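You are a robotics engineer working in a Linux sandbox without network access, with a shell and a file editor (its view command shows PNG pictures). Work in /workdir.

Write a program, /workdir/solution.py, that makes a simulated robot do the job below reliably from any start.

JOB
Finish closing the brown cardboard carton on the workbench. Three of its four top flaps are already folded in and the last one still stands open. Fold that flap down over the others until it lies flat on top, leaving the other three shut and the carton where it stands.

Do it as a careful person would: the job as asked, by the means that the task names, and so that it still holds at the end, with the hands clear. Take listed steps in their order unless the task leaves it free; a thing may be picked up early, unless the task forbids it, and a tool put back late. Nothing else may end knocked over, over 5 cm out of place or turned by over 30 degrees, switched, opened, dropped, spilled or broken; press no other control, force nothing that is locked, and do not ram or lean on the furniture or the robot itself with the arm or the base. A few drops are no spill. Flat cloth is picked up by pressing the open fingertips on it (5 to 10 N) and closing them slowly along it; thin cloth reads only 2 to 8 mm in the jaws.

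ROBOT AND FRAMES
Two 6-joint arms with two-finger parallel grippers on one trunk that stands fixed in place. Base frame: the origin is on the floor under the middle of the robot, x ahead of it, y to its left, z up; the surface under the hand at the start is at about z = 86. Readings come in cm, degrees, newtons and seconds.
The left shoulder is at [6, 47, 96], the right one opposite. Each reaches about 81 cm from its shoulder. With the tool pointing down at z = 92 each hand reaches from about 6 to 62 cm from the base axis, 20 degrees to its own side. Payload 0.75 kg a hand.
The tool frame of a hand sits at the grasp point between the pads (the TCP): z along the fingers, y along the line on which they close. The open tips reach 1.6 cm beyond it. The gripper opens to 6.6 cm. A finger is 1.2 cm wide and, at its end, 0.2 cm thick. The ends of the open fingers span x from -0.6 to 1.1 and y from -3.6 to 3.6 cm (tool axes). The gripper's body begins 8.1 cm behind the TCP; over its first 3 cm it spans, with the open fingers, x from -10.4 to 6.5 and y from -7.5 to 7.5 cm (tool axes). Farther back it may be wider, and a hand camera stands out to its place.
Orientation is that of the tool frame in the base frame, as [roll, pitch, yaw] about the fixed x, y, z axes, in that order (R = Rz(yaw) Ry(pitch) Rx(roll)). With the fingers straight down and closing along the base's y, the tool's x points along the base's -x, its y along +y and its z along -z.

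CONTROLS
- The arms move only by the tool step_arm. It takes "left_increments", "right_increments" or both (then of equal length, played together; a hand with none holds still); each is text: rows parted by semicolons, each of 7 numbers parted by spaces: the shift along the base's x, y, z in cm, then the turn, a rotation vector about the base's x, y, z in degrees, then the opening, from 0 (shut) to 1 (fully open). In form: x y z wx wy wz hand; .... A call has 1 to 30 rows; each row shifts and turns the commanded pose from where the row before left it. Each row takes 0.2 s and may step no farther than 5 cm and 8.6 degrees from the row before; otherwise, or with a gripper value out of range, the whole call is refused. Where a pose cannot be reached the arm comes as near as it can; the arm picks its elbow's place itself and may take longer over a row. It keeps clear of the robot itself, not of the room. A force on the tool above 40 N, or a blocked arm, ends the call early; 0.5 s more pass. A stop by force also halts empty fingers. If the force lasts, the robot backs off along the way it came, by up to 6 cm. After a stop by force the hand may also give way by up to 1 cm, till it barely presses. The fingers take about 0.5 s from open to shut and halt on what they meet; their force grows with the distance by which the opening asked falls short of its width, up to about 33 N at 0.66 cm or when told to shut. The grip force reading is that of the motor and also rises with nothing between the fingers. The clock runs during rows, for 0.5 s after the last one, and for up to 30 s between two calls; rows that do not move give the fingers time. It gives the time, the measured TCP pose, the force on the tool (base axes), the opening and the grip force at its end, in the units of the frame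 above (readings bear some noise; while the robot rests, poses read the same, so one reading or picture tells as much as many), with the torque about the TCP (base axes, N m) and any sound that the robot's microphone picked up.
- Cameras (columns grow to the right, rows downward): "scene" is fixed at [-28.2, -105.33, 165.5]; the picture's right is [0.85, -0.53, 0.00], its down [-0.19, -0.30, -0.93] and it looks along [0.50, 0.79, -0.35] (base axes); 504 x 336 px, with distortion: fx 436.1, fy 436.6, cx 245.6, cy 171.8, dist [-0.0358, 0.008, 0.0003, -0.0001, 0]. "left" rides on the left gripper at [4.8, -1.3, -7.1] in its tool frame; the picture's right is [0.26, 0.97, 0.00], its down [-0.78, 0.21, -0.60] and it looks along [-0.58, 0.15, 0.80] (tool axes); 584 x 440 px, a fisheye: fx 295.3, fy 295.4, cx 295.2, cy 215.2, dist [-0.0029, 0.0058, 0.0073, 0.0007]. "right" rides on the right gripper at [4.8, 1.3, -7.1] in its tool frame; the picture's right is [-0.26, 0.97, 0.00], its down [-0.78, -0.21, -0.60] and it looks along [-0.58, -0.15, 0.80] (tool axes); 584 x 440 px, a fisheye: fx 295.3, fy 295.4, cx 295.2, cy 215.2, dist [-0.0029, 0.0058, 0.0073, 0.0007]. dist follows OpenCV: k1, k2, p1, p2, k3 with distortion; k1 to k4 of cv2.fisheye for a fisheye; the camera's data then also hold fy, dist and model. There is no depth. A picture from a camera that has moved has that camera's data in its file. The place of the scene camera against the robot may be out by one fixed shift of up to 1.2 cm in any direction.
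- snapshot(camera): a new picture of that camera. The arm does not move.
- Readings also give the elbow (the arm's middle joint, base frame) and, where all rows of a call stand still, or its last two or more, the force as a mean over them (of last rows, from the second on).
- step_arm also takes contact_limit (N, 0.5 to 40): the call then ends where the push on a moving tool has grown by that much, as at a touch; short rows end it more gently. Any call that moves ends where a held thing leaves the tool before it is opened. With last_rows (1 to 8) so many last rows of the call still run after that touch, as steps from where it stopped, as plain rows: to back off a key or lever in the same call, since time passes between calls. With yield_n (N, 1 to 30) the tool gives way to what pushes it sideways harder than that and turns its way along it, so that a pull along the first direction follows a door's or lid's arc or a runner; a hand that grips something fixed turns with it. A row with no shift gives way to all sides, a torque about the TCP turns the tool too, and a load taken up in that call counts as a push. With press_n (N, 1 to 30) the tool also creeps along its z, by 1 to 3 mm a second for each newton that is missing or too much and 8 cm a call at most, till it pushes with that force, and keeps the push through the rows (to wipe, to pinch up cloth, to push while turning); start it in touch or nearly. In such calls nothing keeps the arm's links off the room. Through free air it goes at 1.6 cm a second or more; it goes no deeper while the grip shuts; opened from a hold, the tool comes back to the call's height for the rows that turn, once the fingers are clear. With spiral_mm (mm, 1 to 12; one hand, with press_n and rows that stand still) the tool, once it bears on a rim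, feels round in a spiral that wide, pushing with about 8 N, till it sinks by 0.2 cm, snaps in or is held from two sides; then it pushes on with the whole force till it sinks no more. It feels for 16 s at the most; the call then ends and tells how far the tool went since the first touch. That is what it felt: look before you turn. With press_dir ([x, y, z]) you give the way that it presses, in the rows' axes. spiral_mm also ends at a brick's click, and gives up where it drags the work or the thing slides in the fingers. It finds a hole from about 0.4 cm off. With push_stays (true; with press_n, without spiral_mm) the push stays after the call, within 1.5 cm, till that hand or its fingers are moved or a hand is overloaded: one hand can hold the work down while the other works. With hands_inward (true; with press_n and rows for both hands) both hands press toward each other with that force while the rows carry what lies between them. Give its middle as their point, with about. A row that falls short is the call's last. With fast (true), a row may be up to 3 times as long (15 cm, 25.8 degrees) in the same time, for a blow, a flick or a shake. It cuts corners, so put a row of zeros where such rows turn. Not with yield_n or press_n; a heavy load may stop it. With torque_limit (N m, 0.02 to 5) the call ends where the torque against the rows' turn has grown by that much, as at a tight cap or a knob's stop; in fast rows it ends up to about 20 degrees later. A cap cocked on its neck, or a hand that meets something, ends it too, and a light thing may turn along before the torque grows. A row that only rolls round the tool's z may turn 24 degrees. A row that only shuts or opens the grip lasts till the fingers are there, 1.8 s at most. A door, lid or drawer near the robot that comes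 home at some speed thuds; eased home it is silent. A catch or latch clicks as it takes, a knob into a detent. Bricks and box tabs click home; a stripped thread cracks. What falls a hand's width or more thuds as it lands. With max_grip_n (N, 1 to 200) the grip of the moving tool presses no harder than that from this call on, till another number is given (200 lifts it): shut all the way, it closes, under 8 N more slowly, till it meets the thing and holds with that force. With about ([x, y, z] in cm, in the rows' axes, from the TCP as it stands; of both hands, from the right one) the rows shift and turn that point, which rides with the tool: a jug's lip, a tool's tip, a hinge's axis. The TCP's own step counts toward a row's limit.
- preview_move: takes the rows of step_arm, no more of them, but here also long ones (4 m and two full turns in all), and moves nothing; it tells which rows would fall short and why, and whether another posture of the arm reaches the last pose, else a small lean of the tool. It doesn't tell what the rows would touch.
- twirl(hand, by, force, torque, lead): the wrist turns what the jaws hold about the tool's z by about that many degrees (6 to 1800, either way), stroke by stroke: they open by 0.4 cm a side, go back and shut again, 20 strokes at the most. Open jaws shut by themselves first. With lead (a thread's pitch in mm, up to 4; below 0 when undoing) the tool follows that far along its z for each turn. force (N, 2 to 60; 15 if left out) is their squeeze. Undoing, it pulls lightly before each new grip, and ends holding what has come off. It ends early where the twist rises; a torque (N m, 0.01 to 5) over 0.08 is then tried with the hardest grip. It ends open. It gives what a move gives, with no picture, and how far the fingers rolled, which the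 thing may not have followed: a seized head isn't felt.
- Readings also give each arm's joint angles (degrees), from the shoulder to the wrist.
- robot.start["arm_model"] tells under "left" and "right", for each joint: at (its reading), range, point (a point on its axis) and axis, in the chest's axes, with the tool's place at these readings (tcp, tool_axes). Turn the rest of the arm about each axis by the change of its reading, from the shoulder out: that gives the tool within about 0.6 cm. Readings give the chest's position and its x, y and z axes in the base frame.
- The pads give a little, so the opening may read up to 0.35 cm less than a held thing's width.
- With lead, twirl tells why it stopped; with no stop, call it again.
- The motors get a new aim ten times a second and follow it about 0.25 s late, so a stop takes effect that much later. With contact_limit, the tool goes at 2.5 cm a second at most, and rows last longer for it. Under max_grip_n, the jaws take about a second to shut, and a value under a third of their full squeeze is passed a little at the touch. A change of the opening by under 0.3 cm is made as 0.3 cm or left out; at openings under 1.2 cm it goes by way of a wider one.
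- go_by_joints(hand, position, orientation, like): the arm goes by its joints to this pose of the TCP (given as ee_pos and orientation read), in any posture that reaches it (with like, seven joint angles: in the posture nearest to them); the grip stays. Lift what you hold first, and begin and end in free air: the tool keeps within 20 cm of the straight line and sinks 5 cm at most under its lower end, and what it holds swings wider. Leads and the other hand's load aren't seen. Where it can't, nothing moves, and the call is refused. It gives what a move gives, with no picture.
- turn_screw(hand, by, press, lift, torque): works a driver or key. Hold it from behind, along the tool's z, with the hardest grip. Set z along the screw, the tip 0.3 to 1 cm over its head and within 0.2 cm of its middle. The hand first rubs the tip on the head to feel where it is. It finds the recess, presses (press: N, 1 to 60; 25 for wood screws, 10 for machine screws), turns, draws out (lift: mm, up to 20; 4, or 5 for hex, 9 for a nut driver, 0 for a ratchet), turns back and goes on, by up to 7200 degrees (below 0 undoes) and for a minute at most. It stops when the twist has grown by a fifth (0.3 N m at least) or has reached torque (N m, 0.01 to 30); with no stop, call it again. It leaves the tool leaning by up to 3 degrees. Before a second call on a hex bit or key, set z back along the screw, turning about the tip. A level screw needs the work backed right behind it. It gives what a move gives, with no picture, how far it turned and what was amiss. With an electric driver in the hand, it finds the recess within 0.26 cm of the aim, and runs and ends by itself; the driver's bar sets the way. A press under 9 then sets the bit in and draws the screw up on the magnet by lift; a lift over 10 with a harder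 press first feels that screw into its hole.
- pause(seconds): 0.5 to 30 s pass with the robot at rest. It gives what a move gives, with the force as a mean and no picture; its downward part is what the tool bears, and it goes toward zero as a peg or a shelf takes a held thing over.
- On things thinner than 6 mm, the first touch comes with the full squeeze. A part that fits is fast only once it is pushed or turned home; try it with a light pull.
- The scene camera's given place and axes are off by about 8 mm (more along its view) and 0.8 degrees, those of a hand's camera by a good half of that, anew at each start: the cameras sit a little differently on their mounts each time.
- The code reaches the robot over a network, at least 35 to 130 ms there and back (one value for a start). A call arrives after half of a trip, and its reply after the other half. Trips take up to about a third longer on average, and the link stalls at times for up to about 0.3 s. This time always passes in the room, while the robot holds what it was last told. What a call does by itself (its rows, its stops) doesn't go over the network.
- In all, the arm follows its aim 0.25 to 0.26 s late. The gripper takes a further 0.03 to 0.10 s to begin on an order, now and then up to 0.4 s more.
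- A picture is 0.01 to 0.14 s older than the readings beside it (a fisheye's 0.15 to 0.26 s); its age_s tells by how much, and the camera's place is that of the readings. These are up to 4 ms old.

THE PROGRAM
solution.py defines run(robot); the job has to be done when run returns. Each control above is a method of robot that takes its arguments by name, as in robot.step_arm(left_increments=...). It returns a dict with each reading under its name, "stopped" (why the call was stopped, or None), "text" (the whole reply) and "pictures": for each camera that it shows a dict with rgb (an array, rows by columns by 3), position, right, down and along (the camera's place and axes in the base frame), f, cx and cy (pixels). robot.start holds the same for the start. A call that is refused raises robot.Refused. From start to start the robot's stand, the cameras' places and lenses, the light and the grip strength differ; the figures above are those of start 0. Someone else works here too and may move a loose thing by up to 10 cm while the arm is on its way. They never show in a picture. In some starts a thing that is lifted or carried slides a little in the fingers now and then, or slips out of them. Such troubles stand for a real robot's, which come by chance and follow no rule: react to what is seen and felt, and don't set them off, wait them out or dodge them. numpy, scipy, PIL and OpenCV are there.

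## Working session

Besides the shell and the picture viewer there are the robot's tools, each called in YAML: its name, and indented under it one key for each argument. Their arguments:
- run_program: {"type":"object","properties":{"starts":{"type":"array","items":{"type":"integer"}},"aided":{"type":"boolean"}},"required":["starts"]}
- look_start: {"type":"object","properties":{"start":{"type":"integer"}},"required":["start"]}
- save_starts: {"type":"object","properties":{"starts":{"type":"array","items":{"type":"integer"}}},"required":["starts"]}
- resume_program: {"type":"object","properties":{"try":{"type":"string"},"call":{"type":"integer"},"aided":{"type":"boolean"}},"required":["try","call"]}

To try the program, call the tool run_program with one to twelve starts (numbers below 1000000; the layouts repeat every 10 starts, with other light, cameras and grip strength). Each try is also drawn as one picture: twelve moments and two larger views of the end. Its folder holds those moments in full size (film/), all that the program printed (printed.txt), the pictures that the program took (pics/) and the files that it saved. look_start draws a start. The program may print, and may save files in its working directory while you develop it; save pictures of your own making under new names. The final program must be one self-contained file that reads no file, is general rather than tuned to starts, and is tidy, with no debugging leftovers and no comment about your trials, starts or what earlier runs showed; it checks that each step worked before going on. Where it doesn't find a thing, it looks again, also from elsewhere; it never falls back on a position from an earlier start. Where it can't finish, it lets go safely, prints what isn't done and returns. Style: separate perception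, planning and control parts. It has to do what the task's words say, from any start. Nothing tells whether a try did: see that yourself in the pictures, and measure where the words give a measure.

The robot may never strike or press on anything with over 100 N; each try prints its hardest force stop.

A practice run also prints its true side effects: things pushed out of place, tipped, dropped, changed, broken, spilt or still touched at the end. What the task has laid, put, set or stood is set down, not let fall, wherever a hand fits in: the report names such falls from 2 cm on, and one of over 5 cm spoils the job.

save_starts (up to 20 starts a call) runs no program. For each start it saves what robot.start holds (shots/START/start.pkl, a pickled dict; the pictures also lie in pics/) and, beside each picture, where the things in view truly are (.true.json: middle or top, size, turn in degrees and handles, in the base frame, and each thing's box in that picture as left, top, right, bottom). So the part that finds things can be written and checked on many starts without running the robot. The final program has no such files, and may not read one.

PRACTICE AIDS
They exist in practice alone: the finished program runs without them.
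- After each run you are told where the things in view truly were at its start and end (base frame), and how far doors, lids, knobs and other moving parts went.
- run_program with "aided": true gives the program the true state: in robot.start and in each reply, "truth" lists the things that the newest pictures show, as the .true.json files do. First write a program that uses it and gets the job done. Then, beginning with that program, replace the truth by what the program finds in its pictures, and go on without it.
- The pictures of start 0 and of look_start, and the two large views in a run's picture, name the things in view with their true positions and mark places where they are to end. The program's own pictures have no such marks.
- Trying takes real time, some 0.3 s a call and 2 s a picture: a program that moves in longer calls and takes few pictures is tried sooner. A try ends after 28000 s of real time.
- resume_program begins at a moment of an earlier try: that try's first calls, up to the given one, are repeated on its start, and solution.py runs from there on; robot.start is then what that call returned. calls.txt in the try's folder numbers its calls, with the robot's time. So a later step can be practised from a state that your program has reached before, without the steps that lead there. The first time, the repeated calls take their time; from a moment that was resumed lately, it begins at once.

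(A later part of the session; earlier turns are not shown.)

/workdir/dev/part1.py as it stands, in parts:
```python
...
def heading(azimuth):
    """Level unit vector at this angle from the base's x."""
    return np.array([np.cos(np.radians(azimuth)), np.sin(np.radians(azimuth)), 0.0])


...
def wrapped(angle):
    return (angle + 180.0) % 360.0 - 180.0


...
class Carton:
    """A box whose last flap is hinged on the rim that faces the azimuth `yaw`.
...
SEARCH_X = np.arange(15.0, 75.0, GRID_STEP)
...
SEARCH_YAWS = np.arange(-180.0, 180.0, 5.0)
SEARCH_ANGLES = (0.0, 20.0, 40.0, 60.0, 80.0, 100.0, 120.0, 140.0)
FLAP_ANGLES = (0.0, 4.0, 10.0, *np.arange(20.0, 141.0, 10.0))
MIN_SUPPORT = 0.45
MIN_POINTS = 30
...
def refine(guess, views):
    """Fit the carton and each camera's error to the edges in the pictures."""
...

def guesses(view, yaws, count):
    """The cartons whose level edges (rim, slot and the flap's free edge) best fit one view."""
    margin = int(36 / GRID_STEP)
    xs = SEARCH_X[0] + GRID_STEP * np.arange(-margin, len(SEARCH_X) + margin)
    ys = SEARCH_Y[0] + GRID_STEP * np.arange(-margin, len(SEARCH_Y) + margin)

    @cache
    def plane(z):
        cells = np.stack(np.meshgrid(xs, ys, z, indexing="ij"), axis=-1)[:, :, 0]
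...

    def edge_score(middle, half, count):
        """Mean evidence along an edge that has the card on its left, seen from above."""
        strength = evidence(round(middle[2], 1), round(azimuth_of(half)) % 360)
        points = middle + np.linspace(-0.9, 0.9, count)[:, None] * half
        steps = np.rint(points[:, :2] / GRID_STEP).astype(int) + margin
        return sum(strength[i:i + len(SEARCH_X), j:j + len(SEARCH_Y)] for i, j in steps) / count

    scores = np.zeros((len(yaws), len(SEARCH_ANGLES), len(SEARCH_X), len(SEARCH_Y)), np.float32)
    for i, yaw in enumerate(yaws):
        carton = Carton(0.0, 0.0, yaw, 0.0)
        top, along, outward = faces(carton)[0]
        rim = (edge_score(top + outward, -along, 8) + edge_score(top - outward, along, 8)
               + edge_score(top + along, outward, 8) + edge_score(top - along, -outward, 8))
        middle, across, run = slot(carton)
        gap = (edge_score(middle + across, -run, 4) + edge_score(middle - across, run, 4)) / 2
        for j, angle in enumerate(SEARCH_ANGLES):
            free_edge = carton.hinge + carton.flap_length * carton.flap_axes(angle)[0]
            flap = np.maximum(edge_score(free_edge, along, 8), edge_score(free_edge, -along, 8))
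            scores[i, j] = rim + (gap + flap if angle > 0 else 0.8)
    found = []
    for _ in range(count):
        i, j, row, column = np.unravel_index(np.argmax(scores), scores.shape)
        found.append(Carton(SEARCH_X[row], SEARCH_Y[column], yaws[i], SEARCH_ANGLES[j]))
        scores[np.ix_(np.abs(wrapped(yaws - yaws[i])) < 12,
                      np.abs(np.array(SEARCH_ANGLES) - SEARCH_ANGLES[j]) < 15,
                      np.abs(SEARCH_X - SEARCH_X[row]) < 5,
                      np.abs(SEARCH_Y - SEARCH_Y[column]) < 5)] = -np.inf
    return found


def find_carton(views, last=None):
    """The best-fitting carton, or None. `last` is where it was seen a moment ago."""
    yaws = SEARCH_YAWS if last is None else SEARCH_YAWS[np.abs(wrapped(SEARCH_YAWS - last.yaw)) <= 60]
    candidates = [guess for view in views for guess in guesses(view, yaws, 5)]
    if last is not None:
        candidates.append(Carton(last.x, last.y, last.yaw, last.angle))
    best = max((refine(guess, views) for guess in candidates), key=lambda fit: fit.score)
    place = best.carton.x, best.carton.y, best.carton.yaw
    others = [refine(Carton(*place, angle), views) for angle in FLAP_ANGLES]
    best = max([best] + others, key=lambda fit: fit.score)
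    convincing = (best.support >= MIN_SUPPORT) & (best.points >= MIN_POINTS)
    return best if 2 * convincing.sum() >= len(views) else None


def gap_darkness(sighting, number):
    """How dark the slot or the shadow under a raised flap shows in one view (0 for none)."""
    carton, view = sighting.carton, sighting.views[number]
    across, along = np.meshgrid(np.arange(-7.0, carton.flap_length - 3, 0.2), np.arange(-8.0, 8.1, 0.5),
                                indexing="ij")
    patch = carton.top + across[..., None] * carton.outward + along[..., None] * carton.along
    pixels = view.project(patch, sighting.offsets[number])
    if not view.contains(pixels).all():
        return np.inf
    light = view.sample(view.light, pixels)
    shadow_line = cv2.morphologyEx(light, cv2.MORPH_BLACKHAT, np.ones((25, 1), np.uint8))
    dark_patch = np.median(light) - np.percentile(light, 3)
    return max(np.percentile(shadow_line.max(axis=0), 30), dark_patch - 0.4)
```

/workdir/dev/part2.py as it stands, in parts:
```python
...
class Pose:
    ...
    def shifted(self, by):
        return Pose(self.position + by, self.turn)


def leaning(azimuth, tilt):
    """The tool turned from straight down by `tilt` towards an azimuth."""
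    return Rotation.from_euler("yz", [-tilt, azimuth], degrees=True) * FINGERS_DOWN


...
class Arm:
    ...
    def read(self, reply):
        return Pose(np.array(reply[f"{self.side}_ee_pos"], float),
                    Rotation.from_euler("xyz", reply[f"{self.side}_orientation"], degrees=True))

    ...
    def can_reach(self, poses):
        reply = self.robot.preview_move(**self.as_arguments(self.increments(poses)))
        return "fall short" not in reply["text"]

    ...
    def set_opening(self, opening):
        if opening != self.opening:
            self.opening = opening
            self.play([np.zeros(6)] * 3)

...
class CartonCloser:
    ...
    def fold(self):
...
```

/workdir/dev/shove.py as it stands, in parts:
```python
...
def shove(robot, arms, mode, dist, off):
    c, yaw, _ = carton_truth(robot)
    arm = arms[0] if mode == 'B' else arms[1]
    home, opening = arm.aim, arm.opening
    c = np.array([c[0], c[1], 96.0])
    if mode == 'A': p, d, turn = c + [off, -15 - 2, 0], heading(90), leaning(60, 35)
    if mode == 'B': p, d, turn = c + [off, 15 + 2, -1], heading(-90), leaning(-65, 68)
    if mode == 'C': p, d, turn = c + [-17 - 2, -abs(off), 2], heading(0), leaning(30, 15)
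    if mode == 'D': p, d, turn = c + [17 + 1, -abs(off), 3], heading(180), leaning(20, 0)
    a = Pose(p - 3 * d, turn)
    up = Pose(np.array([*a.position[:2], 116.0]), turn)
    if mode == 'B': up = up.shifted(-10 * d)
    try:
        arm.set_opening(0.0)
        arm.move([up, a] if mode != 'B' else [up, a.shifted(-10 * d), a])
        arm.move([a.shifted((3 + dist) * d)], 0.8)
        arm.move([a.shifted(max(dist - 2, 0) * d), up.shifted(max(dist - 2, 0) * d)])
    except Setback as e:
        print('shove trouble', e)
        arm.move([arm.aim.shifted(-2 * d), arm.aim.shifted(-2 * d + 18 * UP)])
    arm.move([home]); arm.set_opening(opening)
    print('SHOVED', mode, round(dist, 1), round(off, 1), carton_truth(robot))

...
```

run_program:
  starts: [20,21,22,23,24,25,26,27]
  aided: true

```text
start 20: the program crashed; ended at 5 s after 4 calls; force stops 0; side effects: none; picture: runs/008_start20/film.png
truly, at the start (base frame, cm): front carton flap middle [39.0, 1.6, 111.6], turned to 100.0 degrees (shut 0.0, open 255.0); back carton flap middle [39.0, -22.6, 104.2], turned to -0.0 degrees (shut 0.0, open 255.0); purple idler wheel bearing middle [30.0, 38.0, 88.6], slid to 0.0 (shut 0.0, open 0.7); pliers middle [28.3, 52.7, 86.8], turned -70.0 degrees; idler wheel middle [30.0, 38.0, 87.1], turned -180.0 degrees; printed spacer middle [30.0, -57.0, 86.9], turned -180.0 degrees; yellow idler wheel bearing middle [30.0, 30.0, 88.6], slid to 0.0 (shut 0.0, open 0.7); grey idler wheel bearing middle [38.0, 30.0, 88.6], slid to 0.0 (shut 0.0, open 0.7); idler wheel middle [30.0, 30.0, 87.1], turned -180.0 degrees; printed spacer middle [30.0, -65.0, 86.9], turned -180.0 degrees; right carton flap middle [29.4, -15.0, 104.2], turned to -0.0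 degrees (shut 0.0, open 255.0); idler wheel middle [38.0, 30.0, 87.1], turned -180.0 degrees; mini printer load button middle [54.2, 45.7, 90.5], slid to -0.0 (shut 0.0, open 0.3); printed spacer middle [38.0, -65.0, 86.9], turned 180.0 degrees; mini printer home button middle [54.2, 49.1, 90.5], slid to -0.0 (shut 0.0, open 0.3); mini printer print button middle [54.2, 42.3, 90.5], slid to -0.0 (shut 0.0, open 0.3)
truly, at the end (base frame, cm): front carton flap middle [39.0, 1.6, 111.6], turned to 100.0 degrees (shut 0.0, open 255.0); back carton flap middle [39.0, -22.6, 104.2], turned to -0.0 degrees (shut 0.0, open 255.0); left carton flap middle [48.6, -15.0, 104.2], turned to -0.0 degrees (shut 0.0, open 255.0); bench drill power switch middle [68.8, -18.5, 119.6], turned to -0.0 degrees (shut 0.0, open 50.0); right carton flap middle [29.4, -15.0, 104.2], turned to -0.0 degrees (shut 0.0, open 255.0); black damper foot rubber cap middle [52.0, -38.0, 88.6], slid to -0.0 (shut 0.0, open 0.7); purple idler wheel bearing middle [30.0, 38.0, 88.6], slid to 0.0 (shut 0.0, open 0.7); open carton middle [39.0, -15.0, 95.0], turned -180.0 degrees; damper foot middle [52.0, -38.0, 87.1], turned -90.0 degrees; pliers middle [28.3, 52.7, 86.8], turned -70.0 degrees; idler wheel middle [30.0, 38.0, 87.1], turned -180.0 degrees; bench drill lever middle [78.3, -24.9, 121.1], turned to -0.0 degrees (shut 0.0, open 80.0); pink damper foot rubber cap middle [55.0, -44.2, 88.6], slid to -0.0 (shut 0.0, open 0.7); yellow idler wheel bearing middle [30.0, 30.0, 88.6], slid to 0.0 (shut 0.0, open 0.7); damper foot middle [55.0, -44.2, 87.1], turned -90.0 degrees; grey idler wheel bearing middle [38.0, 30.0, 88.6], slid to 0.0 (shut 0.0, open 0.7)
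truly, parts that move: front carton flap turns from 0 (shut) to 255 (open) degrees: 100 at the start, 100 to 100 on the way, 100 at the end; back carton flap turns from 0 (shut) to 255 (open) degrees: -0 at the start, -0 to -0 on the way, -0 at the end; purple idler wheel bearing slides from 0 (shut) to 7 (open) mm: 0 at the start, 0 to 0 on the way, 0 at the end; yellow idler wheel bearing slides from 0 (shut) to 7 (open) mm: 0 at the start, 0 to 0 on the way, 0 at the end; grey idler wheel bearing slides from 0 (shut) to 7 (open) mm: 0 at the start, 0 to 0 on the way, 0 at the end; right carton flap turns from 0 (shut) to 255 (open) degrees: -0 at the start, -0 to -0 on the way, -0 at the end; mini printer load button slides from 0 (shut) to 3 (open) mm: -0 at the start, -0 to -0 on the way, -0 at the end; mini printer home button slides from 0 (shut) to 3 (open) mm: -0 at the start, -0 to -0 on the way, -0 at the end
when before
shove trouble the right arm stopped: out of reach
Traceback (most recent call last):
  File "solution.py", line 750, in shove
    arm.move([up, a] if mode != 'B' else [up, a.shifted(-10 * d), a])
    ~~~~~~~~^^^^^^^^^^^^^^^^^^^^^^^^^^^^^^^^^^^^^^^^^^^^^^^^^^^^^^^^^
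  File "solution.py", line 571, in move
    self.play(rows + [np.zeros(6)] * settle)
    ~~~~~~~~~^^^^^^^^^^^^^^^^^^^^^^^^^^^^^^^
  File "solution.py", line 719, in play
    try: _play(self, rows)
         ~~~~~^^^^^^^^^^^^
  File "solution.py", line 562, in play
    raise Setback(f"the {self.side} arm stopped: {reply['stopped'] or 'out of reach'}")
<run_path>.Setback: the right arm stopped: out of reach

During handling of the above exception, another exception occurred:

Traceback (most recent call last):
  File "solution.py", line 767, in run
    shove(robot, [Arm(robot, s) for s in SIDES], mode, dist, off)
    ~~~~~^^^^^^^^^^^^^^^^^^^^^^^^^^^^^^^^^^^^^^^^^^^^^^^^^^^^^^^^
  File "solution.py", line 755, in shove
    arm.move([arm.aim.shifted(-2 * d), arm.aim.shifted(-2 * d + 18 * UP)])
    ~~~~~~~~^^^^^^^^^^^^^^^^^^^^^^^^^^^^^^^^^^^^^^^^^^^^^^^^^^^^^^^^^^^^^^
  File "solution.py", line 571, in move
    self.play(rows + [np.zeros(6)] * settle)
    ~~~~~~~~~^^^^^^^^^^^^^^^^^^^^^^^^^^^^^^^
  File "solution.py", line 719, in play
    try: _play(self, rows)
         ~~~~~^^^^^^^^^^^^
  File "solution.py", line 562, in play
    raise Setback(f"the {self.side} arm stopped: {reply['stopped'] or 'out of reach'}")
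<run_path>.Setback: the right arm stopped: out of reach

start 21: the program ran to its end; ended at 93 s after 49 calls; force stops 0; side effects: carton was pushed out of place; picture: runs/008_start21/film.png
truly, at the start (base frame, cm): front carton flap middle [44.0, 1.6, 111.6], turned to 100.0 degrees (shut 0.0, open 255.0); purple idler wheel bearing middle [35.0, 38.0, 88.6], slid to 0.0 (shut 0.0, open 0.7); pliers middle [33.3, 52.7, 86.8], turned -70.0 degrees; back carton flap middle [44.0, -22.6, 104.2], turned to -0.0 degrees (shut 0.0, open 255.0); idler wheel middle [35.0, 38.0, 87.1], turned -180.0 degrees; printed spacer middle [35.0, -57.0, 86.9], turned -180.0 degrees; yellow idler wheel bearing middle [35.0, 30.0, 88.6], slid to 0.0 (shut 0.0, open 0.7); idler wheel middle [35.0, 30.0, 87.1], turned -180.0 degrees; right carton flap middle [34.4, -15.0, 104.2], turned to -0.0 degrees (shut 0.0, open 255.0); printed spacer middle [35.0, -65.0, 86.9], turned -180.0 degrees; grey idler wheel bearing middle [43.0, 30.0, 88.6], slid to 0.0 (shut 0.0, open 0.7); wire brush middle [34.0, 73.0, 88.0], turned -80.0 degrees; idler wheel middle [43.0, 30.0, 87.1], turned -180.0 degrees; printed spacer middle [43.0, -65.0, 86.9], turned 180.0 degrees; sample spool middle [47.5, 67.0, 88.1], turned -70.0 degrees; mini printer load button middle [59.2, 45.7, 90.5], slid to -0.0 (shut 0.0, open 0.3)
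truly, at the end (base frame, cm): front carton flap middle [43.4, -15.4, 104.2], turned to -0.0 degrees (shut 0.0, open 255.0); right carton flap middle [34.6, -23.9, 104.2], turned to -0.0 degrees (shut 0.0, open 255.0); back carton flap middle [44.9, -30.5, 104.2], turned to -0.0 degrees (shut 0.0, open 255.0); left carton flap middle [53.7, -22.0, 104.2], turned to -0.0 degrees (shut 0.0, open 255.0); purple idler wheel bearing middle [35.0, 38.0, 88.6], slid to 0.0 (shut 0.0, open 0.7); yellow idler wheel bearing middle [35.0, 30.0, 88.6], slid to 0.0 (shut 0.0, open 0.7); idler wheel middle [35.0, 38.0, 87.1], turned -180.0 degrees; idler wheel middle [35.0, 30.0, 87.1], turned -180.0 degrees; open carton middle [44.2, -23.0, 95.0], turned -175.0 degrees; pliers middle [33.3, 52.7, 86.8], turned -70.0 degrees
truly, parts that move: front carton flap turns from 0 (shut) to 255 (open) degrees: 100 at the start, -0 to 100 on the way, -0 at the end; purple idler wheel bearing slides from 0 (shut) to 7 (open) mm: 0 at the start, 0 to 0 on the way, 0 at the end; back carton flap turns from 0 (shut) to 255 (open) degrees: -0 at the start, -0 to -0 on the way, -0 at the end; yellow idler wheel bearing slides from 0 (shut) to 7 (open) mm: 0 at the start, 0 to 0 on the way, 0 at the end; right carton flap turns from 0 (shut) to 255 (open) degrees: -0 at the start, -0 to -0 on the way, -0 at the end; grey idler wheel bearing slides from 0 (shut) to 7 (open) mm: 0 at the start, 0 to 0 on the way, 0 at the end; mini printer load button slides from 0 (shut) to 3 (open) mm: -0 at the start, -0 to -0 on the way, -0 at the end; blue hub brass insert slides from 0 (shut) to 7 (open) mm: 0 at the start, 0 to 0 on the way, 0 at the end
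when before
SHOVED B 8.4 0.1 (array([ 44.22, -23.  ]), np.float64(95.7), 100.0)
  see(array([ 43.5, -20.9,  94.9, 104.8]), array([0.66]))
  see(array([ 44. , -22.6,  95.2,  98.4]), array([0.65, 0.64, 0.61]))
  see(array([ 44.2, -22.9,  95.3, 103. ]), array([0.68, 0.67, 0.65]))
  see(array([ 43.8, -22.4,  95.9,  62.8]), array([0.62, 0.59]))
  heard thud 73.2
  see(array([ 43.8, -22.7,  95.9,   0. ]), array([0.62, 0.64, 0.6 ]))
Done: the last flap lies flat on the carton and the hands are clear.
END (array([ 44.22, -23.  ]), np.float64(95.7), -0.0)

start 22: the program crashed; ended at 5 s after 4 calls; force stops 0; side effects: none; picture: runs/008_start22/film.png
truly, at the start (base frame, cm): front carton flap middle [39.0, -3.4, 111.6], turned to 100.0 degrees (shut 0.0, open 255.0); back carton flap middle [39.0, -27.6, 104.2], turned to -0.0 degrees (shut 0.0, open 255.0); pliers middle [28.3, 47.7, 86.8], turned -70.0 degrees; right carton flap middle [29.4, -20.0, 104.2], turned to -0.0 degrees (shut 0.0, open 255.0); purple idler wheel bearing middle [30.0, 33.0, 88.6], slid to 0.0 (shut 0.0, open 0.7); idler wheel middle [30.0, 33.0, 87.1], turned -180.0 degrees; printed spacer middle [30.0, -62.0, 86.9], turned -180.0 degrees; wire brush middle [29.0, 68.0, 88.0], turned -80.0 degrees; sample spool middle [42.5, 62.0, 88.1], turned -70.0 degrees; left carton flap middle [48.6, -20.0, 104.2], turned to -0.0 degrees (shut 0.0, open 255.0); yellow idler wheel bearing middle [30.0, 25.0, 88.6], slid to 0.0 (shut 0.0, open 0.7); mini printer home button middle [54.2, 44.1, 90.5], slid to -0.0 (shut 0.0, open 0.3); black damper foot rubber cap middle [52.0, -43.0, 88.6], slid to -0.0 (shut 0.0, open 0.7); mini printer load button middle [54.2, 40.7,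 90.5], slid to -0.0 (shut 0.0, open 0.3); grey idler wheel bearing middle [38.0, 25.0, 88.6], slid to 0.0 (shut 0.0, open 0.7); idler wheel middle [30.0, 25.0, 87.1], turned -180.0 degrees
truly, at the end (base frame, cm): front carton flap middle [39.0, -3.4, 111.6], turned to 100.0 degrees (shut 0.0, open 255.0); back carton flap middle [39.0, -27.6, 104.2], turned to -0.0 degrees (shut 0.0, open 255.0); left carton flap middle [48.6, -20.0, 104.2], turned to -0.0 degrees (shut 0.0, open 255.0); right carton flap middle [29.4, -20.0, 104.2], turned to -0.0 degrees (shut 0.0, open 255.0); open carton middle [39.0, -20.0, 95.0], turned -180.0 degrees; force stand load cell middle [73.4, -43.0, 107.8], slid to -0.0 (shut -0.1, open 4.8); pliers middle [28.3, 47.7, 86.8], turned -70.0 degrees; black damper foot rubber cap middle [52.0, -43.0, 88.6], slid to -0.0 (shut 0.0, open 0.7); bench drill lever middle [78.3, -29.9, 121.1], turned to -0.0 degrees (shut 0.0, open 80.0); print support clump middle [46.5, -13.0, 91.9], turned 180.0 degrees; purple idler wheel bearing middle [30.0, 33.0, 88.6], slid to 0.0 (shut 0.0, open 0.7); damper foot middle [52.0, -43.0, 87.1], turned -90.0 degrees; idler wheel middle [30.0, 33.0, 87.1], turned -180.0 degrees; wire brush middle [29.0, 68.0, 88.0], turned -80.0 degrees; pink damper foot rubber cap middle [55.0, -49.2, 88.6], slid to -0.0 (shut 0.0, open 0.7); sample spool middle [42.5, 62.0, 88.1], turned -70.0 degrees
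truly, parts that move: front carton flap turns from 0 (shut) to 255 (open) degrees: 100 at the start, 100 to 100 on the way, 100 at the end; back carton flap turns from 0 (shut) to 255 (open) degrees: -0 at the start, -0 to -0 on the way, -0 at the end; right carton flap turns from 0 (shut) to 255 (open) degrees: -0 at the start, -0 to -0 on the way, -0 at the end; purple idler wheel bearing slides from 0 (shut) to 7 (open) mm: 0 at the start, 0 to 0 on the way, 0 at the end; left carton flap turns from 0 (shut) to 255 (open) degrees: -0 at the start, -0 to -0 on the way, -0 at the end; yellow idler wheel bearing slides from 0 (shut) to 7 (open) mm: 0 at the start, 0 to 0 on the way, 0 at the end; mini printer home button slides from 0 (shut) to 3 (open) mm: -0 at the start, -0 to -0 on the way, -0 at the end; black damper foot rubber cap slides from 0 (shut) to 7 (open) mm: -0 at the start, -0 to -0 on the way, -0 at the end
when before
shove trouble the right arm stopped: out of reach
Traceback (most recent call last):
  File "solution.py", line 750, in shove
    arm.move([up, a] if mode != 'B' else [up, a.shifted(-10 * d), a])
    ~~~~~~~~^^^^^^^^^^^^^^^^^^^^^^^^^^^^^^^^^^^^^^^^^^^^^^^^^^^^^^^^^
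  File "solution.py", line 571, in move
    self.play(rows + [np.zeros(6)] * settle)
    ~~~~~~~~~^^^^^^^^^^^^^^^^^^^^^^^^^^^^^^^
  File "solution.py", line 719, in play
    try: _play(self, rows)
         ~~~~~^^^^^^^^^^^^
  File "solution.py", line 562, in play
    raise Setback(f"the {self.side} arm stopped: {reply['stopped'] or 'out of reach'}")
<run_path>.Setback: the right arm stopped: out of reach

During handling of the above exception, another exception occurred:

Traceback (most recent call last):
  File "solution.py", line 767, in run
    shove(robot, [Arm(robot, s) for s in SIDES], mode, dist, off)
    ~~~~~^^^^^^^^^^^^^^^^^^^^^^^^^^^^^^^^^^^^^^^^^^^^^^^^^^^^^^^^
  File "solution.py", line 755, in shove
    arm.move([arm.aim.shifted(-2 * d), arm.aim.shifted(-2 * d + 18 * UP)])
    ~~~~~~~~^^^^^^^^^^^^^^^^^^^^^^^^^^^^^^^^^^^^^^^^^^^^^^^^^^^^^^^^^^^^^^
  File "solution.py", line 571, in move
    self.play(rows + [np.zeros(6)] * settle)
    ~~~~~~~~~^^^^^^^^^^^^^^^^^^^^^^^^^^^^^^^
  File "solution.py", line 719, in play
    try: _play(self, rows)
         ~~~~~^^^^^^^^^^^^
  File "solution.py", line 562, in play
    raise Setback(f"the {self.side} arm stopped: {reply['stopped'] or 'out of reach'}")
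<run_path>.Setback: the right arm stopped: out of reach

start 23: the program crashed; ended at 5 s after 4 calls; force stops 0; side effects: none; picture: runs/008_start23/film.png
truly, at the start (base frame, cm): front carton flap middle [39.0, 1.6, 111.6], turned to 100.0 degrees (shut 0.0, open 255.0); back carton flap middle [39.0, -22.6, 104.2], turned to -0.0 degrees (shut 0.0, open 255.0); purple idler wheel bearing middle [30.0, 38.0, 88.6], slid to 0.0 (shut 0.0, open 0.7); pliers middle [28.3, 52.7, 86.8], turned -70.0 degrees; idler wheel middle [30.0, 38.0, 87.1], turned -180.0 degrees; printed spacer middle [30.0, -57.0, 86.9], turned -180.0 degrees; yellow idler wheel bearing middle [30.0, 30.0, 88.6], slid to 0.0 (shut 0.0, open 0.7); grey idler wheel bearing middle [38.0, 30.0, 88.6], slid to 0.0 (shut 0.0, open 0.7); idler wheel middle [30.0, 30.0, 87.1], turned -180.0 degrees; printed spacer middle [30.0, -65.0, 86.9], turned -180.0 degrees; right carton flap middle [29.4, -15.0, 104.2], turned to -0.0 degrees (shut 0.0, open 255.0); idler wheel middle [38.0, 30.0, 87.1], turned -180.0 degrees; printed spacer middle [38.0, -65.0, 86.9], turned 180.0 degrees; mini printer load button middle [54.2, 45.7, 90.5], slid to -0.0 (shut 0.0, open 0.3); mini printer home button middle [54.2, 49.1, 90.5], slid to -0.0 (shut 0.0, open 0.3); mini printer print button middle [54.2, 42.3, 90.5], slid to -0.0 (shut 0.0, open 0.3)
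truly, at the end (base frame, cm): front carton flap middle [39.0, 1.6, 111.6], turned to 100.0 degrees (shut 0.0, open 255.0); back carton flap middle [39.0, -22.6, 104.2], turned to -0.0 degrees (shut 0.0, open 255.0); left carton flap middle [48.6, -15.0, 104.2], turned to -0.0 degrees (shut 0.0, open 255.0); right carton flap middle [29.4, -15.0, 104.2], turned to -0.0 degrees (shut 0.0, open 255.0); open carton middle [39.0, -15.0, 95.0], turned -180.0 degrees; force stand load cell middle [73.4, -38.0, 107.8], slid to -0.0 (shut -0.1, open 4.8); purple idler wheel bearing middle [30.0, 38.0, 88.6], slid to 0.0 (shut 0.0, open 0.7); black damper foot rubber cap middle [52.0, -38.0, 88.6], slid to -0.0 (shut 0.0, open 0.7); pliers middle [28.3, 52.7, 86.8], turned -70.0 degrees; idler wheel middle [30.0, 38.0, 87.1], turned -180.0 degrees; damper foot middle [52.0, -38.0, 87.1], turned -90.0 degrees; bench drill lever middle [78.3, -24.9, 121.1], turned to -0.0 degrees (shut 0.0, open 80.0); print support clump middle [46.5, -8.0, 91.9], turned 180.0 degrees; pink damper foot rubber cap middle [55.0, -44.2, 88.6], slid to -0.0 (shut 0.0, open 0.7); yellow idler wheel bearing middle [30.0, 30.0, 88.6], slid to 0.0 (shut 0.0, open 0.7); grey idler wheel bearing middle [38.0, 30.0, 88.6], slid to 0.0 (shut 0.0, open 0.7)
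truly, parts that move: front carton flap turns from 0 (shut) to 255 (open) degrees: 100 at the start, 100 to 100 on the way, 100 at the end; back carton flap turns from 0 (shut) to 255 (open) degrees: -0 at the start, -0 to -0 on the way, -0 at the end; purple idler wheel bearing slides from 0 (shut) to 7 (open) mm: 0 at the start, 0 to 0 on the way, 0 at the end; yellow idler wheel bearing slides from 0 (shut) to 7 (open) mm: 0 at the start, 0 to 0 on the way, 0 at the end; grey idler wheel bearing slides from 0 (shut) to 7 (open) mm: 0 at the start, 0 to 0 on the way, 0 at the end; right carton flap turns from 0 (shut) to 255 (open) degrees: -0 at the start, -0 to -0 on the way, -0 at the end; mini printer load button slides from 0 (shut) to 3 (open) mm: -0 at the start, -0 to -0 on the way, -0 at the end; mini printer home button slides from 0 (shut) to 3 (open) mm: -0 at the start, -0 to -0 on the way, -0 at the end
when before
shove trouble the right arm stopped: out of reach
Traceback (most recent call last):
  File "solution.py", line 750, in shove
    arm.move([up, a] if mode != 'B' else [up, a.shifted(-10 * d), a])
    ~~~~~~~~^^^^^^^^^^^^^^^^^^^^^^^^^^^^^^^^^^^^^^^^^^^^^^^^^^^^^^^^^
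  File "solution.py", line 571, in move
    self.play(rows + [np.zeros(6)] * settle)
    ~~~~~~~~~^^^^^^^^^^^^^^^^^^^^^^^^^^^^^^^
  File "solution.py", line 719, in play
    try: _play(self, rows)
         ~~~~~^^^^^^^^^^^^
  File "solution.py", line 562, in play
    raise Setback(f"the {self.side} arm stopped: {reply['stopped'] or 'out of reach'}")
<run_path>.Setback: the right arm stopped: out of reach

During handling of the above exception, another exception occurred:

Traceback (most recent call last):
  File "solution.py", line 767, in run
    shove(robot, [Arm(robot, s) for s in SIDES], mode, dist, off)
    ~~~~~^^^^^^^^^^^^^^^^^^^^^^^^^^^^^^^^^^^^^^^^^^^^^^^^^^^^^^^^
  File "solution.py", line 755, in shove
    arm.move([arm.aim.shifted(-2 * d), arm.aim.shifted(-2 * d + 18 * UP)])
    ~~~~~~~~^^^^^^^^^^^^^^^^^^^^^^^^^^^^^^^^^^^^^^^^^^^^^^^^^^^^^^^^^^^^^^
  File "solution.py", line 571, in move
    self.play(rows + [np.zeros(6)] * settle)
    ~~~~~~~~~^^^^^^^^^^^^^^^^^^^^^^^^^^^^^^^
  File "solution.py", line 719, in play
    try: _play(self, rows)
         ~~~~~^^^^^^^^^^^^
  File "solution.py", line 562, in play
    raise Setback(f"the {self.side} arm stopped: {reply['stopped'] or 'out of reach'}")
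<run_path>.Setback: the right arm stopped: out of reach

start 24: the program ran to its end; ended at 94 s after 49 calls; force stops 0; side effects: carton was pushed out of place; picture: runs/008_start24/film.png
truly, at the start (base frame, cm): front carton flap middle [44.0, 1.6, 111.6], turned to 100.0 degrees (shut 0.0, open 255.0); purple idler wheel bearing middle [35.0, 38.0, 88.6], slid to 0.0 (shut 0.0, open 0.7); pliers middle [33.3, 52.7, 86.8], turned -70.0 degrees; back carton flap middle [44.0, -22.6, 104.2], turned to -0.0 degrees (shut 0.0, open 255.0); idler wheel middle [35.0, 38.0, 87.1], turned -180.0 degrees; printed spacer middle [35.0, -57.0, 86.9], turned -180.0 degrees; yellow idler wheel bearing middle [35.0, 30.0, 88.6], slid to 0.0 (shut 0.0, open 0.7); idler wheel middle [35.0, 30.0, 87.1], turned -180.0 degrees; right carton flap middle [34.4, -15.0, 104.2], turned to -0.0 degrees (shut 0.0, open 255.0); printed spacer middle [35.0, -65.0, 86.9], turned -180.0 degrees; grey idler wheel bearing middle [43.0, 30.0, 88.6], slid to 0.0 (shut 0.0, open 0.7); idler wheel middle [43.0, 30.0, 87.1], turned -180.0 degrees; wire brush middle [34.0, 73.0, 88.0], turned -80.0 degrees; printed spacer middle [43.0, -65.0, 86.9], turned 180.0 degrees; sample spool middle [47.5, 67.0, 88.1], turned -70.0 degrees; mini printer load button middle [59.2, 45.7, 90.5], slid to -0.0 (shut 0.0, open 0.3)
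truly, at the end (base frame, cm): front carton flap middle [44.1, -13.9, 104.2], turned to -0.0 degrees (shut 0.0, open 255.0); back carton flap middle [43.8, -29.1, 104.2], turned to -0.0 degrees (shut 0.0, open 255.0); right carton flap middle [34.4, -21.3, 104.2], turned to -0.0 degrees (shut 0.0, open 255.0); left carton flap middle [53.6, -21.7, 104.2], turned to -0.0 degrees (shut 0.0, open 255.0); purple idler wheel bearing middle [35.0, 38.0, 88.6], slid to 0.0 (shut 0.0, open 0.7); yellow idler wheel bearing middle [35.0, 30.0, 88.6], slid to 0.0 (shut 0.0, open 0.7); idler wheel middle [35.0, 38.0, 87.1], turned -180.0 degrees
truly, parts that move: front carton flap turns from 0 (shut) to 255 (open) degrees: 100 at the start, -0 to 100 on the way, -0 at the end; purple idler wheel bearing slides from 0 (shut) to 7 (open) mm: 0 at the start, 0 to 0 on the way, 0 at the end; back carton flap turns from 0 (shut) to 255 (open) degrees: -0 at the start, -0 to -0 on the way, -0 at the end; yellow idler wheel bearing slides from 0 (shut) to 7 (open) mm: 0 at the start, 0 to 0 on the way, 0 at the end; right carton flap turns from 0 (shut) to 255 (open) degrees: -0 at the start, -0 to -0 on the way, -0 at the end; grey idler wheel bearing slides from 0 (shut) to 7 (open) mm: 0 at the start, 0 to 0 on the way, 0 at the end; mini printer load button slides from 0 (shut) to 3 (open) mm: -0 at the start, -0 to -0 on the way, -0 at the end; main bench second drawer slides from 0 (shut) to 330 (open) mm: 0 at the start, 0 to 0 on the way, 0 at the end
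when before
SHOVED B 7.7 -0.8 (array([ 44. , -21.5]), np.float64(88.9), 100.0)
  seeNone
  see(array([ 45.1, -22.4,  89.4,  98.9]), array([0.48, 0.63, 0.48]))
  see(array([ 45. , -21.5,  89.7, 100. ]), array([0.6 , 0.66, 0.47]))
  see(array([ 45.1, -22.8,  89.3,  61.8]), array([0.59, 0.45]))
  heard thud 73.5
  see(array([ 44.4, -22.1,  90.2,   0.1]), array([0.63, 0.62, 0.43]))
Done: the last flap lies flat on the carton and the hands are clear.
END (array([ 44. , -21.5]), np.float64(88.9), -0.0)

start 25: the program ran to its end; ended at 87 s after 48 calls; force stops 0; side effects: carton was pushed out of place; picture: runs/008_start25/film.png
truly, at the start (base frame, cm): front carton flap middle [39.0, -3.4, 111.6], turned to 100.0 degrees (shut 0.0, open 255.0); back carton flap middle [39.0, -27.6, 104.2], turned to -0.0 degrees (shut 0.0, open 255.0); right carton flap middle [29.4, -20.0, 104.2], turned to -0.0 degrees (shut 0.0, open 255.0); pliers middle [28.3, 47.7, 86.8], turned -70.0 degrees; purple idler wheel bearing middle [30.0, 33.0, 88.6], slid to 0.0 (shut 0.0, open 0.7); idler wheel middle [30.0, 33.0, 87.1], turned -180.0 degrees; printed spacer middle [30.0, -62.0, 86.9], turned -180.0 degrees; wire brush middle [29.0, 68.0, 88.0], turned -80.0 degrees; sample spool middle [42.5, 62.0, 88.1], turned -70.0 degrees; left carton flap middle [48.6, -20.0, 104.2], turned to -0.0 degrees (shut 0.0, open 255.0); yellow idler wheel bearing middle [30.0, 25.0, 88.6], slid to 0.0 (shut 0.0, open 0.7); mini printer home button middle [54.2, 44.1, 90.5], slid to -0.0 (shut 0.0, open 0.3); black damper foot rubber cap middle [52.0, -43.0, 88.6], slid to -0.0 (shut 0.0, open 0.7); mini printer load button middle [54.2, 40.7, 90.5], slid to -0.0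 (shut 0.0, open 0.3); grey idler wheel bearing middle [38.0, 25.0, 88.6], slid to 0.0 (shut 0.0, open 0.7); idler wheel middle [30.0, 25.0, 87.1], turned -180.0 degrees
truly, at the end (base frame, cm): front carton flap middle [45.6, -11.6, 104.2], turned to -0.0 degrees (shut 0.0, open 255.0); right carton flap middle [36.4, -19.6, 104.2], turned to -0.0 degrees (shut 0.0, open 255.0); back carton flap middle [46.4, -26.7, 104.2], turned to -0.0 degrees (shut 0.0, open 255.0); purple idler wheel bearing middle [30.0, 33.0, 88.6], slid to 0.0 (shut 0.0, open 0.7); idler wheel middle [30.0, 33.0, 87.1], turned -180.0 degrees; pliers middle [28.3, 47.7, 86.8], turned -70.0 degrees; left carton flap middle [55.6, -18.6, 104.2], turned to -0.0 degrees (shut 0.0, open 255.0); yellow idler wheel bearing middle [30.0, 25.0, 88.6], slid to 0.0 (shut 0.0, open 0.7)
truly, parts that move: front carton flap turns from 0 (shut) to 255 (open) degrees: 100 at the start, -0 to 100 on the way, -0 at the end; back carton flap turns from 0 (shut) to 255 (open) degrees: -0 at the start, -0 to -0 on the way, -0 at the end; right carton flap turns from 0 (shut) to 255 (open) degrees: -0 at the start, -0 to -0 on the way, -0 at the end; purple idler wheel bearing slides from 0 (shut) to 7 (open) mm: 0 at the start, 0 to 0 on the way, 0 at the end; left carton flap turns from 0 (shut) to 255 (open) degrees: -0 at the start, -0 to -0 on the way, -0 at the end; yellow idler wheel bearing slides from 0 (shut) to 7 (open) mm: 0 at the start, 0 to 0 on the way, 0 at the end; mini printer home button slides from 0 (shut) to 3 (open) mm: -0 at the start, -0 to -0 on the way, -0 at the end; black damper foot rubber cap slides from 0 (shut) to 7 (open) mm: -0 at the start, -0 to -0 on the way, -0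 at the end
when before
SHOVED C 8.1 -2.2 (array([ 45.96, -19.2 ]), np.float64(92.9), 100.0)
  see(array([ 45.3, -17.5,  93.6,  99.6]), array([0.71]))
  see(array([ 46.3, -18.8,  93. , 100.3]), array([0.67, 0.68, 0.67]))
  see(array([ 46.6, -18.9,  93.1, 100.5]), array([0.56, 0.66, 0.66]))
  see(array([ 45.9, -18.4,  93.6,  62.9]), array([0.67, 0.59]))
  heard thud 67.4
  see(array([ 45.6, -18.7,  93.8,   0.2]), array([0.61, 0.69, 0.61]))
Done: the last flap lies flat on the carton and the hands are clear.
END (array([ 45.96, -19.2 ]), np.float64(92.9), -0.0)

start 26: the program ran to its end; ended at 94 s after 48 calls; force stops 0; side effects: carton was pushed out of place; picture: runs/008_start26/film.png
truly, at the start (base frame, cm): front carton flap middle [39.0, 1.6, 111.6], turned to 100.0 degrees (shut 0.0, open 255.0); back carton flap middle [39.0, -22.6, 104.2], turned to -0.0 degrees (shut 0.0, open 255.0); purple idler wheel bearing middle [30.0, 38.0, 88.6], slid to 0.0 (shut 0.0, open 0.7); pliers middle [28.3, 52.7, 86.8], turned -70.0 degrees; idler wheel middle [30.0, 38.0, 87.1], turned -180.0 degrees; printed spacer middle [30.0, -57.0, 86.9], turned -180.0 degrees; yellow idler wheel bearing middle [30.0, 30.0, 88.6], slid to 0.0 (shut 0.0, open 0.7); grey idler wheel bearing middle [38.0, 30.0, 88.6], slid to 0.0 (shut 0.0, open 0.7); idler wheel middle [30.0, 30.0, 87.1], turned -180.0 degrees; printed spacer middle [30.0, -65.0, 86.9], turned -180.0 degrees; right carton flap middle [29.4, -15.0, 104.2], turned to -0.0 degrees (shut 0.0, open 255.0); idler wheel middle [38.0, 30.0, 87.1], turned -180.0 degrees; printed spacer middle [38.0, -65.0, 86.9], turned 180.0 degrees; mini printer load button middle [54.2, 45.7, 90.5],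 slid to -0.0 (shut 0.0, open 0.3); mini printer home button middle [54.2, 49.1, 90.5], slid to -0.0 (shut 0.0, open 0.3); mini printer print button middle [54.2, 42.3, 90.5], slid to -0.0 (shut 0.0, open 0.3)
truly, at the end (base frame, cm): front carton flap middle [38.7, -12.9, 104.2], turned to -0.0 degrees (shut 0.0, open 255.0); back carton flap middle [39.3, -28.1, 104.2], turned to -0.0 degrees (shut 0.0, open 255.0); right carton flap middle [29.4, -20.8, 104.2], turned to -0.0 degrees (shut 0.0, open 255.0); left carton flap middle [48.6, -20.1, 104.2], turned to -0.0 degrees (shut 0.0, open 255.0); purple idler wheel bearing middle [30.0, 38.0, 88.6], slid to 0.0 (shut 0.0, open 0.7); open carton middle [39.0, -20.5, 95.0], turned -178.0 degrees; yellow idler wheel bearing middle [30.0, 30.0, 88.6], slid to 0.0 (shut 0.0, open 0.7); idler wheel middle [30.0, 38.0, 87.1], turned -180.0 degrees
truly, parts that move: front carton flap turns from 0 (shut) to 255 (open) degrees: 100 at the start, -0 to 100 on the way, -0 at the end; back carton flap turns from 0 (shut) to 255 (open) degrees: -0 at the start, -0 to -0 on the way, -0 at the end; purple idler wheel bearing slides from 0 (shut) to 7 (open) mm: 0 at the start, 0 to 0 on the way, 0 at the end; yellow idler wheel bearing slides from 0 (shut) to 7 (open) mm: 0 at the start, 0 to 0 on the way, 0 at the end; grey idler wheel bearing slides from 0 (shut) to 7 (open) mm: 0 at the start, 0 to 0 on the way, 0 at the end; right carton flap turns from 0 (shut) to 255 (open) degrees: -0 at the start, -0 to -0 on the way, -0 at the end; mini printer load button slides from 0 (shut) to 3 (open) mm: -0 at the start, -0 to -0 on the way, -0 at the end; mini printer home button slides from 0 (shut) to 3 (open) mm: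 -0 at the start, -0 to -0 on the way, -0 at the end
when before
SHOVED B 7.6 -4.1 (array([ 39.01, -20.5 ]), np.float64(92.3), 100.0)
  see(array([ 38.4, -21.5, -87.2,   0.9]), array([0.58]))
  see(array([ 39.3, -21.1,  92.3,  99.8]), array([0.58, 0.62, 0.65]))
  see(array([ 39.1, -20.9,  92.5, 101.4]), array([0.57, 0.62, 0.68]))
  see(array([ 38.8, -20.4,  93.1,  64.7]), array([0.6 , 0.56]))
  see(array([ 39. , -21. ,  92.7,   0.1]), array([0.64, 0.64, 0.64]))
Done: the last flap lies flat on the carton and the hands are clear.
END (array([ 39.01, -20.5 ]), np.float64(92.3), -0.0)

start 27: the program ran to its end; ended at 94 s after 48 calls; force stops 0; side effects: carton was pushed out of place; picture: runs/008_start27/film.png
truly, at the start (base frame, cm): front carton flap middle [44.0, 1.6, 111.6], turned to 100.0 degrees (shut 0.0, open 255.0); purple idler wheel bearing middle [35.0, 38.0, 88.6], slid to 0.0 (shut 0.0, open 0.7); pliers middle [33.3, 52.7, 86.8], turned -70.0 degrees; back carton flap middle [44.0, -22.6, 104.2], turned to -0.0 degrees (shut 0.0, open 255.0); idler wheel middle [35.0, 38.0, 87.1], turned -180.0 degrees; printed spacer middle [35.0, -57.0, 86.9], turned -180.0 degrees; yellow idler wheel bearing middle [35.0, 30.0, 88.6], slid to 0.0 (shut 0.0, open 0.7); idler wheel middle [35.0, 30.0, 87.1], turned -180.0 degrees; right carton flap middle [34.4, -15.0, 104.2], turned to -0.0 degrees (shut 0.0, open 255.0); printed spacer middle [35.0, -65.0, 86.9], turned -180.0 degrees; grey idler wheel bearing middle [43.0, 30.0, 88.6], slid to 0.0 (shut 0.0, open 0.7); wire brush middle [34.0, 73.0, 88.0], turned -80.0 degrees; idler wheel middle [43.0, 30.0, 87.1], turned -180.0 degrees; printed spacer middle [43.0, -65.0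, 86.9], turned 180.0 degrees; sample spool middle [47.5, 67.0, 88.1], turned -70.0 degrees; mini printer load button middle [59.2, 45.7, 90.5], slid to -0.0 (shut 0.0, open 0.3)
truly, at the end (base frame, cm): front carton flap middle [45.1, -2.1, 104.2], turned to -0.0 degrees (shut 0.0, open 255.0); back carton flap middle [43.7, -17.2, 104.2], turned to -0.0 degrees (shut 0.0, open 255.0); purple idler wheel bearing middle [35.0, 38.0, 88.6], slid to 0.0 (shut 0.0, open 0.7); right carton flap middle [34.9, -8.7, 104.2], turned to -0.0 degrees (shut 0.0, open 255.0); yellow idler wheel bearing middle [35.0, 30.0, 88.6], slid to 0.0 (shut 0.0, open 0.7); idler wheel middle [35.0, 38.0, 87.1], turned -180.0 degrees; idler wheel middle [35.0, 30.0, 87.1], turned -180.0 degrees; pliers middle [33.3, 52.7, 86.8], turned -70.0 degrees
truly, parts that move: front carton flap turns from 0 (shut) to 255 (open) degrees: 100 at the start, -0 to 100 on the way, -0 at the end; purple idler wheel bearing slides from 0 (shut) to 7 (open) mm: 0 at the start, 0 to 0 on the way, 0 at the end; back carton flap turns from 0 (shut) to 255 (open) degrees: -0 at the start, -0 to -0 on the way, -0 at the end; yellow idler wheel bearing slides from 0 (shut) to 7 (open) mm: 0 at the start, 0 to 0 on the way, 0 at the end; right carton flap turns from 0 (shut) to 255 (open) degrees: -0 at the start, -0 to -0 on the way, -0 at the end; grey idler wheel bearing slides from 0 (shut) to 7 (open) mm: 0 at the start, 0 to 0 on the way, 0 at the end; mini printer load button slides from 0 (shut) to 3 (open) mm: -0 at the start, -0 to -0 on the way, -0 at the end; black damper foot rubber cap slides from 0 (shut) to 7 (open) mm: -0 at the start, -0 to -0 on the way, -0 at the end
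when before
SHOVED A 7.1 -3.0 (array([44.38, -9.7 ]), np.float64(84.3), 100.0)
  see(array([ 42.4,  -9.2,  83.9, 102.9]), array([0.73]))
  see(array([ 44.3, -10. ,  83.9, 101.4]), array([0.56, 0.68, 0.74]))
  see(array([ 44.5, -10.1,  84.1, 102.3]), array([0.58, 0.69, 0.73]))
  see(array([43.7, -9.4, 84.7, 59.1]), array([0.61, 0.69]))
  heard thud 74.3
  see(array([44.1, -9.9, 84.6,  0.5]), array([0.62, 0.6 , 0.67]))
Done: the last flap lies flat on the carton and the hands are clear.
END (array([44.38, -9.7 ]), np.float64(84.3), -0.0)
```

```bash
cd /workdir && python - <<'E'
p=open('dev/part1.py').read()
p=p.replace('''def guesses(view, yaws, count):''','''def guesses(view, yaws, angles, count):''')
p=p.replace('''np.zeros((len(yaws), len(SEARCH_ANGLES), len(SEARCH_X)''','''np.zeros((len(yaws), len(angles), len(SEARCH_X)''')
p=p.replace('''for j, angle in enumerate(SEARCH_ANGLES):''','''for j, angle in enumerate(angles):''')
p=p.replace('''yaws[i], SEARCH_ANGLES[j]))''','''yaws[i], angles[j]))''')
p=p.replace('''np.abs(np.array(SEARCH_ANGLES) - SEARCH_ANGLES[j]) < 15,''','''np.abs(angles - angles[j]) < 15,''')
p=p.replace('''SEARCH_ANGLES = (0.0, 20.0, 40.0, 60.0, 80.0, 100.0, 120.0, 140.0)
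FLAP_ANGLES = (0.0, 4.0, 10.0, *np.arange(20.0, 141.0, 10.0))
''','''SEARCH_ANGLES = np.arange(0.0, 141.0, 20.0)
FLAP_ANGLES = np.array([0.0, 4.0, *np.arange(10.0, 141.0, 10.0)])
OPEN_ANGLE = 30.0
''')
old=p[p.index("def find_carton"):p.index("def gap_darkness")]
new='''def find_carton(views, last=None):
    """The best-fitting carton, or None.

    `last` is where it was seen a moment ago. Without it the flap has to stand
    open, since nothing else tells which of the flaps is the one to fold.
    """
    if last is None:
        yaws, least_angle, candidates = SEARCH_YAWS, OPEN_ANGLE, []
    else:
        yaws, least_angle = SEARCH_YAWS[np.abs(wrapped(SEARCH_YAWS - last.yaw)) <= 60], 0.0
        candidates = [Carton(last.x, last.y, last.yaw, last.angle)]
    for view in views:
        candidates += guesses(view, yaws, SEARCH_ANGLES[SEARCH_ANGLES >= least_angle], 5)
    fits = [refine(guess, views) for guess in candidates]
    leader = max(fits, key=lambda fit: fit.score).carton
    fits += [refine(Carton(leader.x, leader.y, leader.yaw, angle), views)
             for angle in FLAP_ANGLES[FLAP_ANGLES >= least_angle]]
    best = max(fits, key=lambda fit: fit.score)
    convincing = (best.support >= MIN_SUPPORT) & (best.points >= MIN_POINTS)
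    return best if 2 * convincing.sum() >= len(views) and best.carton.angle >= least_angle else None


'''
p=p.replace(old,new)
open('dev/part1.py','w').write(p)
s=open('dev/shove.py').read()
s=s.replace("c + [17 + 1, -abs(off), 3], heading(180), leaning(20, 0)","c + [17 + 0.5, -abs(off), 5], heading(180), leaning(25, 18)")
s=s.replace("up = Pose(np.array([*a.position[:2], 116.0]), turn)","up = Pose(np.array([*a.position[:2], 109.0 if mode == 'D' else 114.0]), turn)")
s=s.replace("""    try:
        arm.set_opening(0.0)
""","""    if not arm.can_reach([up, a, a.shifted((3 + dist) * d)]):
        print('cannot shove', mode)
        return shove(robot, arms, 'A', dist, off) if mode != 'A' else None
    try:
        arm.set_opening(0.0)
""")
open('dev/shove.py','w').write(s)
E
cat t5.py; cat dev/ds.py; cat dev/part1.py dev/part2.py > solution.py
```

```text
import sys,time;sys.path.insert(0,'dev')
from ds import *;import part1;from part1 import *
from multiprocessing import Pool
np.set_printoptions(precision=2,suppress=True,linewidth=200)
cv2.setNumThreads(1)
tags=sys.argv[1].split(',')
part1.MIN_SUPPORT=0
def one(d):
    t=time.time()
    views=[View(p) for p in d['pictures'].values()] if d['tag']!='start' else [View(d['pictures']['scene'])]
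    last=None if d['tag'] in('view','start') else Carton(d['pose'][0]+5,d['pose'][1]-8,d['pose'][2]+8,100)
    b=find_carton(views,last)
    if b is None: return d['name']+' none'
    c=b.carton;e=np.array([c.x,c.y,c.yaw,c.angle])-d['pose']
    ok=np.hypot(*e[:2])<3 and abs(e[2])<6 and abs(e[3])<10
    return f"{d['name']} {'OK ' if ok else 'BAD'} {d['pose'][3]} {e.round(1)} {b.support} {b.points} dark {np.array([gap_darkness(b,i) for i in range(len(views))])} {time.time()-t:.1f}"
D=[d for t in tags for d in starts()+load(sys.argv[2:] or ('runs/006_*',)) if d['tag']==t]
for l in Pool(2).imap(one,D): print(l)
import pickle,glob,numpy as np,json
def load(pats=('runs/006_*',)):
    out=[]
    for pat in pats:
      for f in sorted(glob.glob('/workdir/'+pat+'/data.pkl')):
        for d in pickle.load(open(f,'rb')):
            fl=d['truth']['front carton flap'];a=-np.array(fl['axis']);inw=np.cross(a,[0,0,1.])
            c=np.array(fl['pivot'])+15.2*inw
            d['pose']=np.array([c[0],c[1],np.degrees(np.arctan2(-inw[1],-inw[0])),fl['now']])
            d['name']=f.split('/')[-2]+':'+d['tag'];out.append(d)
    return out
def starts():
    out=[]
    for i in range(20):
        s=pickle.load(open(f'/workdir/shots/{i}/start.pkl','rb'))
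        fl=[t for t in json.load(open(f'/workdir/shots/{i}/pics/000_scene.true.json'))['things'] if t['name']=='front carton flap'][0]
        out.append(dict(name=f'shot{i}',tag='start',pictures=s['pictures'],pose=np.array([fl['pivot'][0],fl['pivot'][1]-15.2,90,100])))
    return out
```

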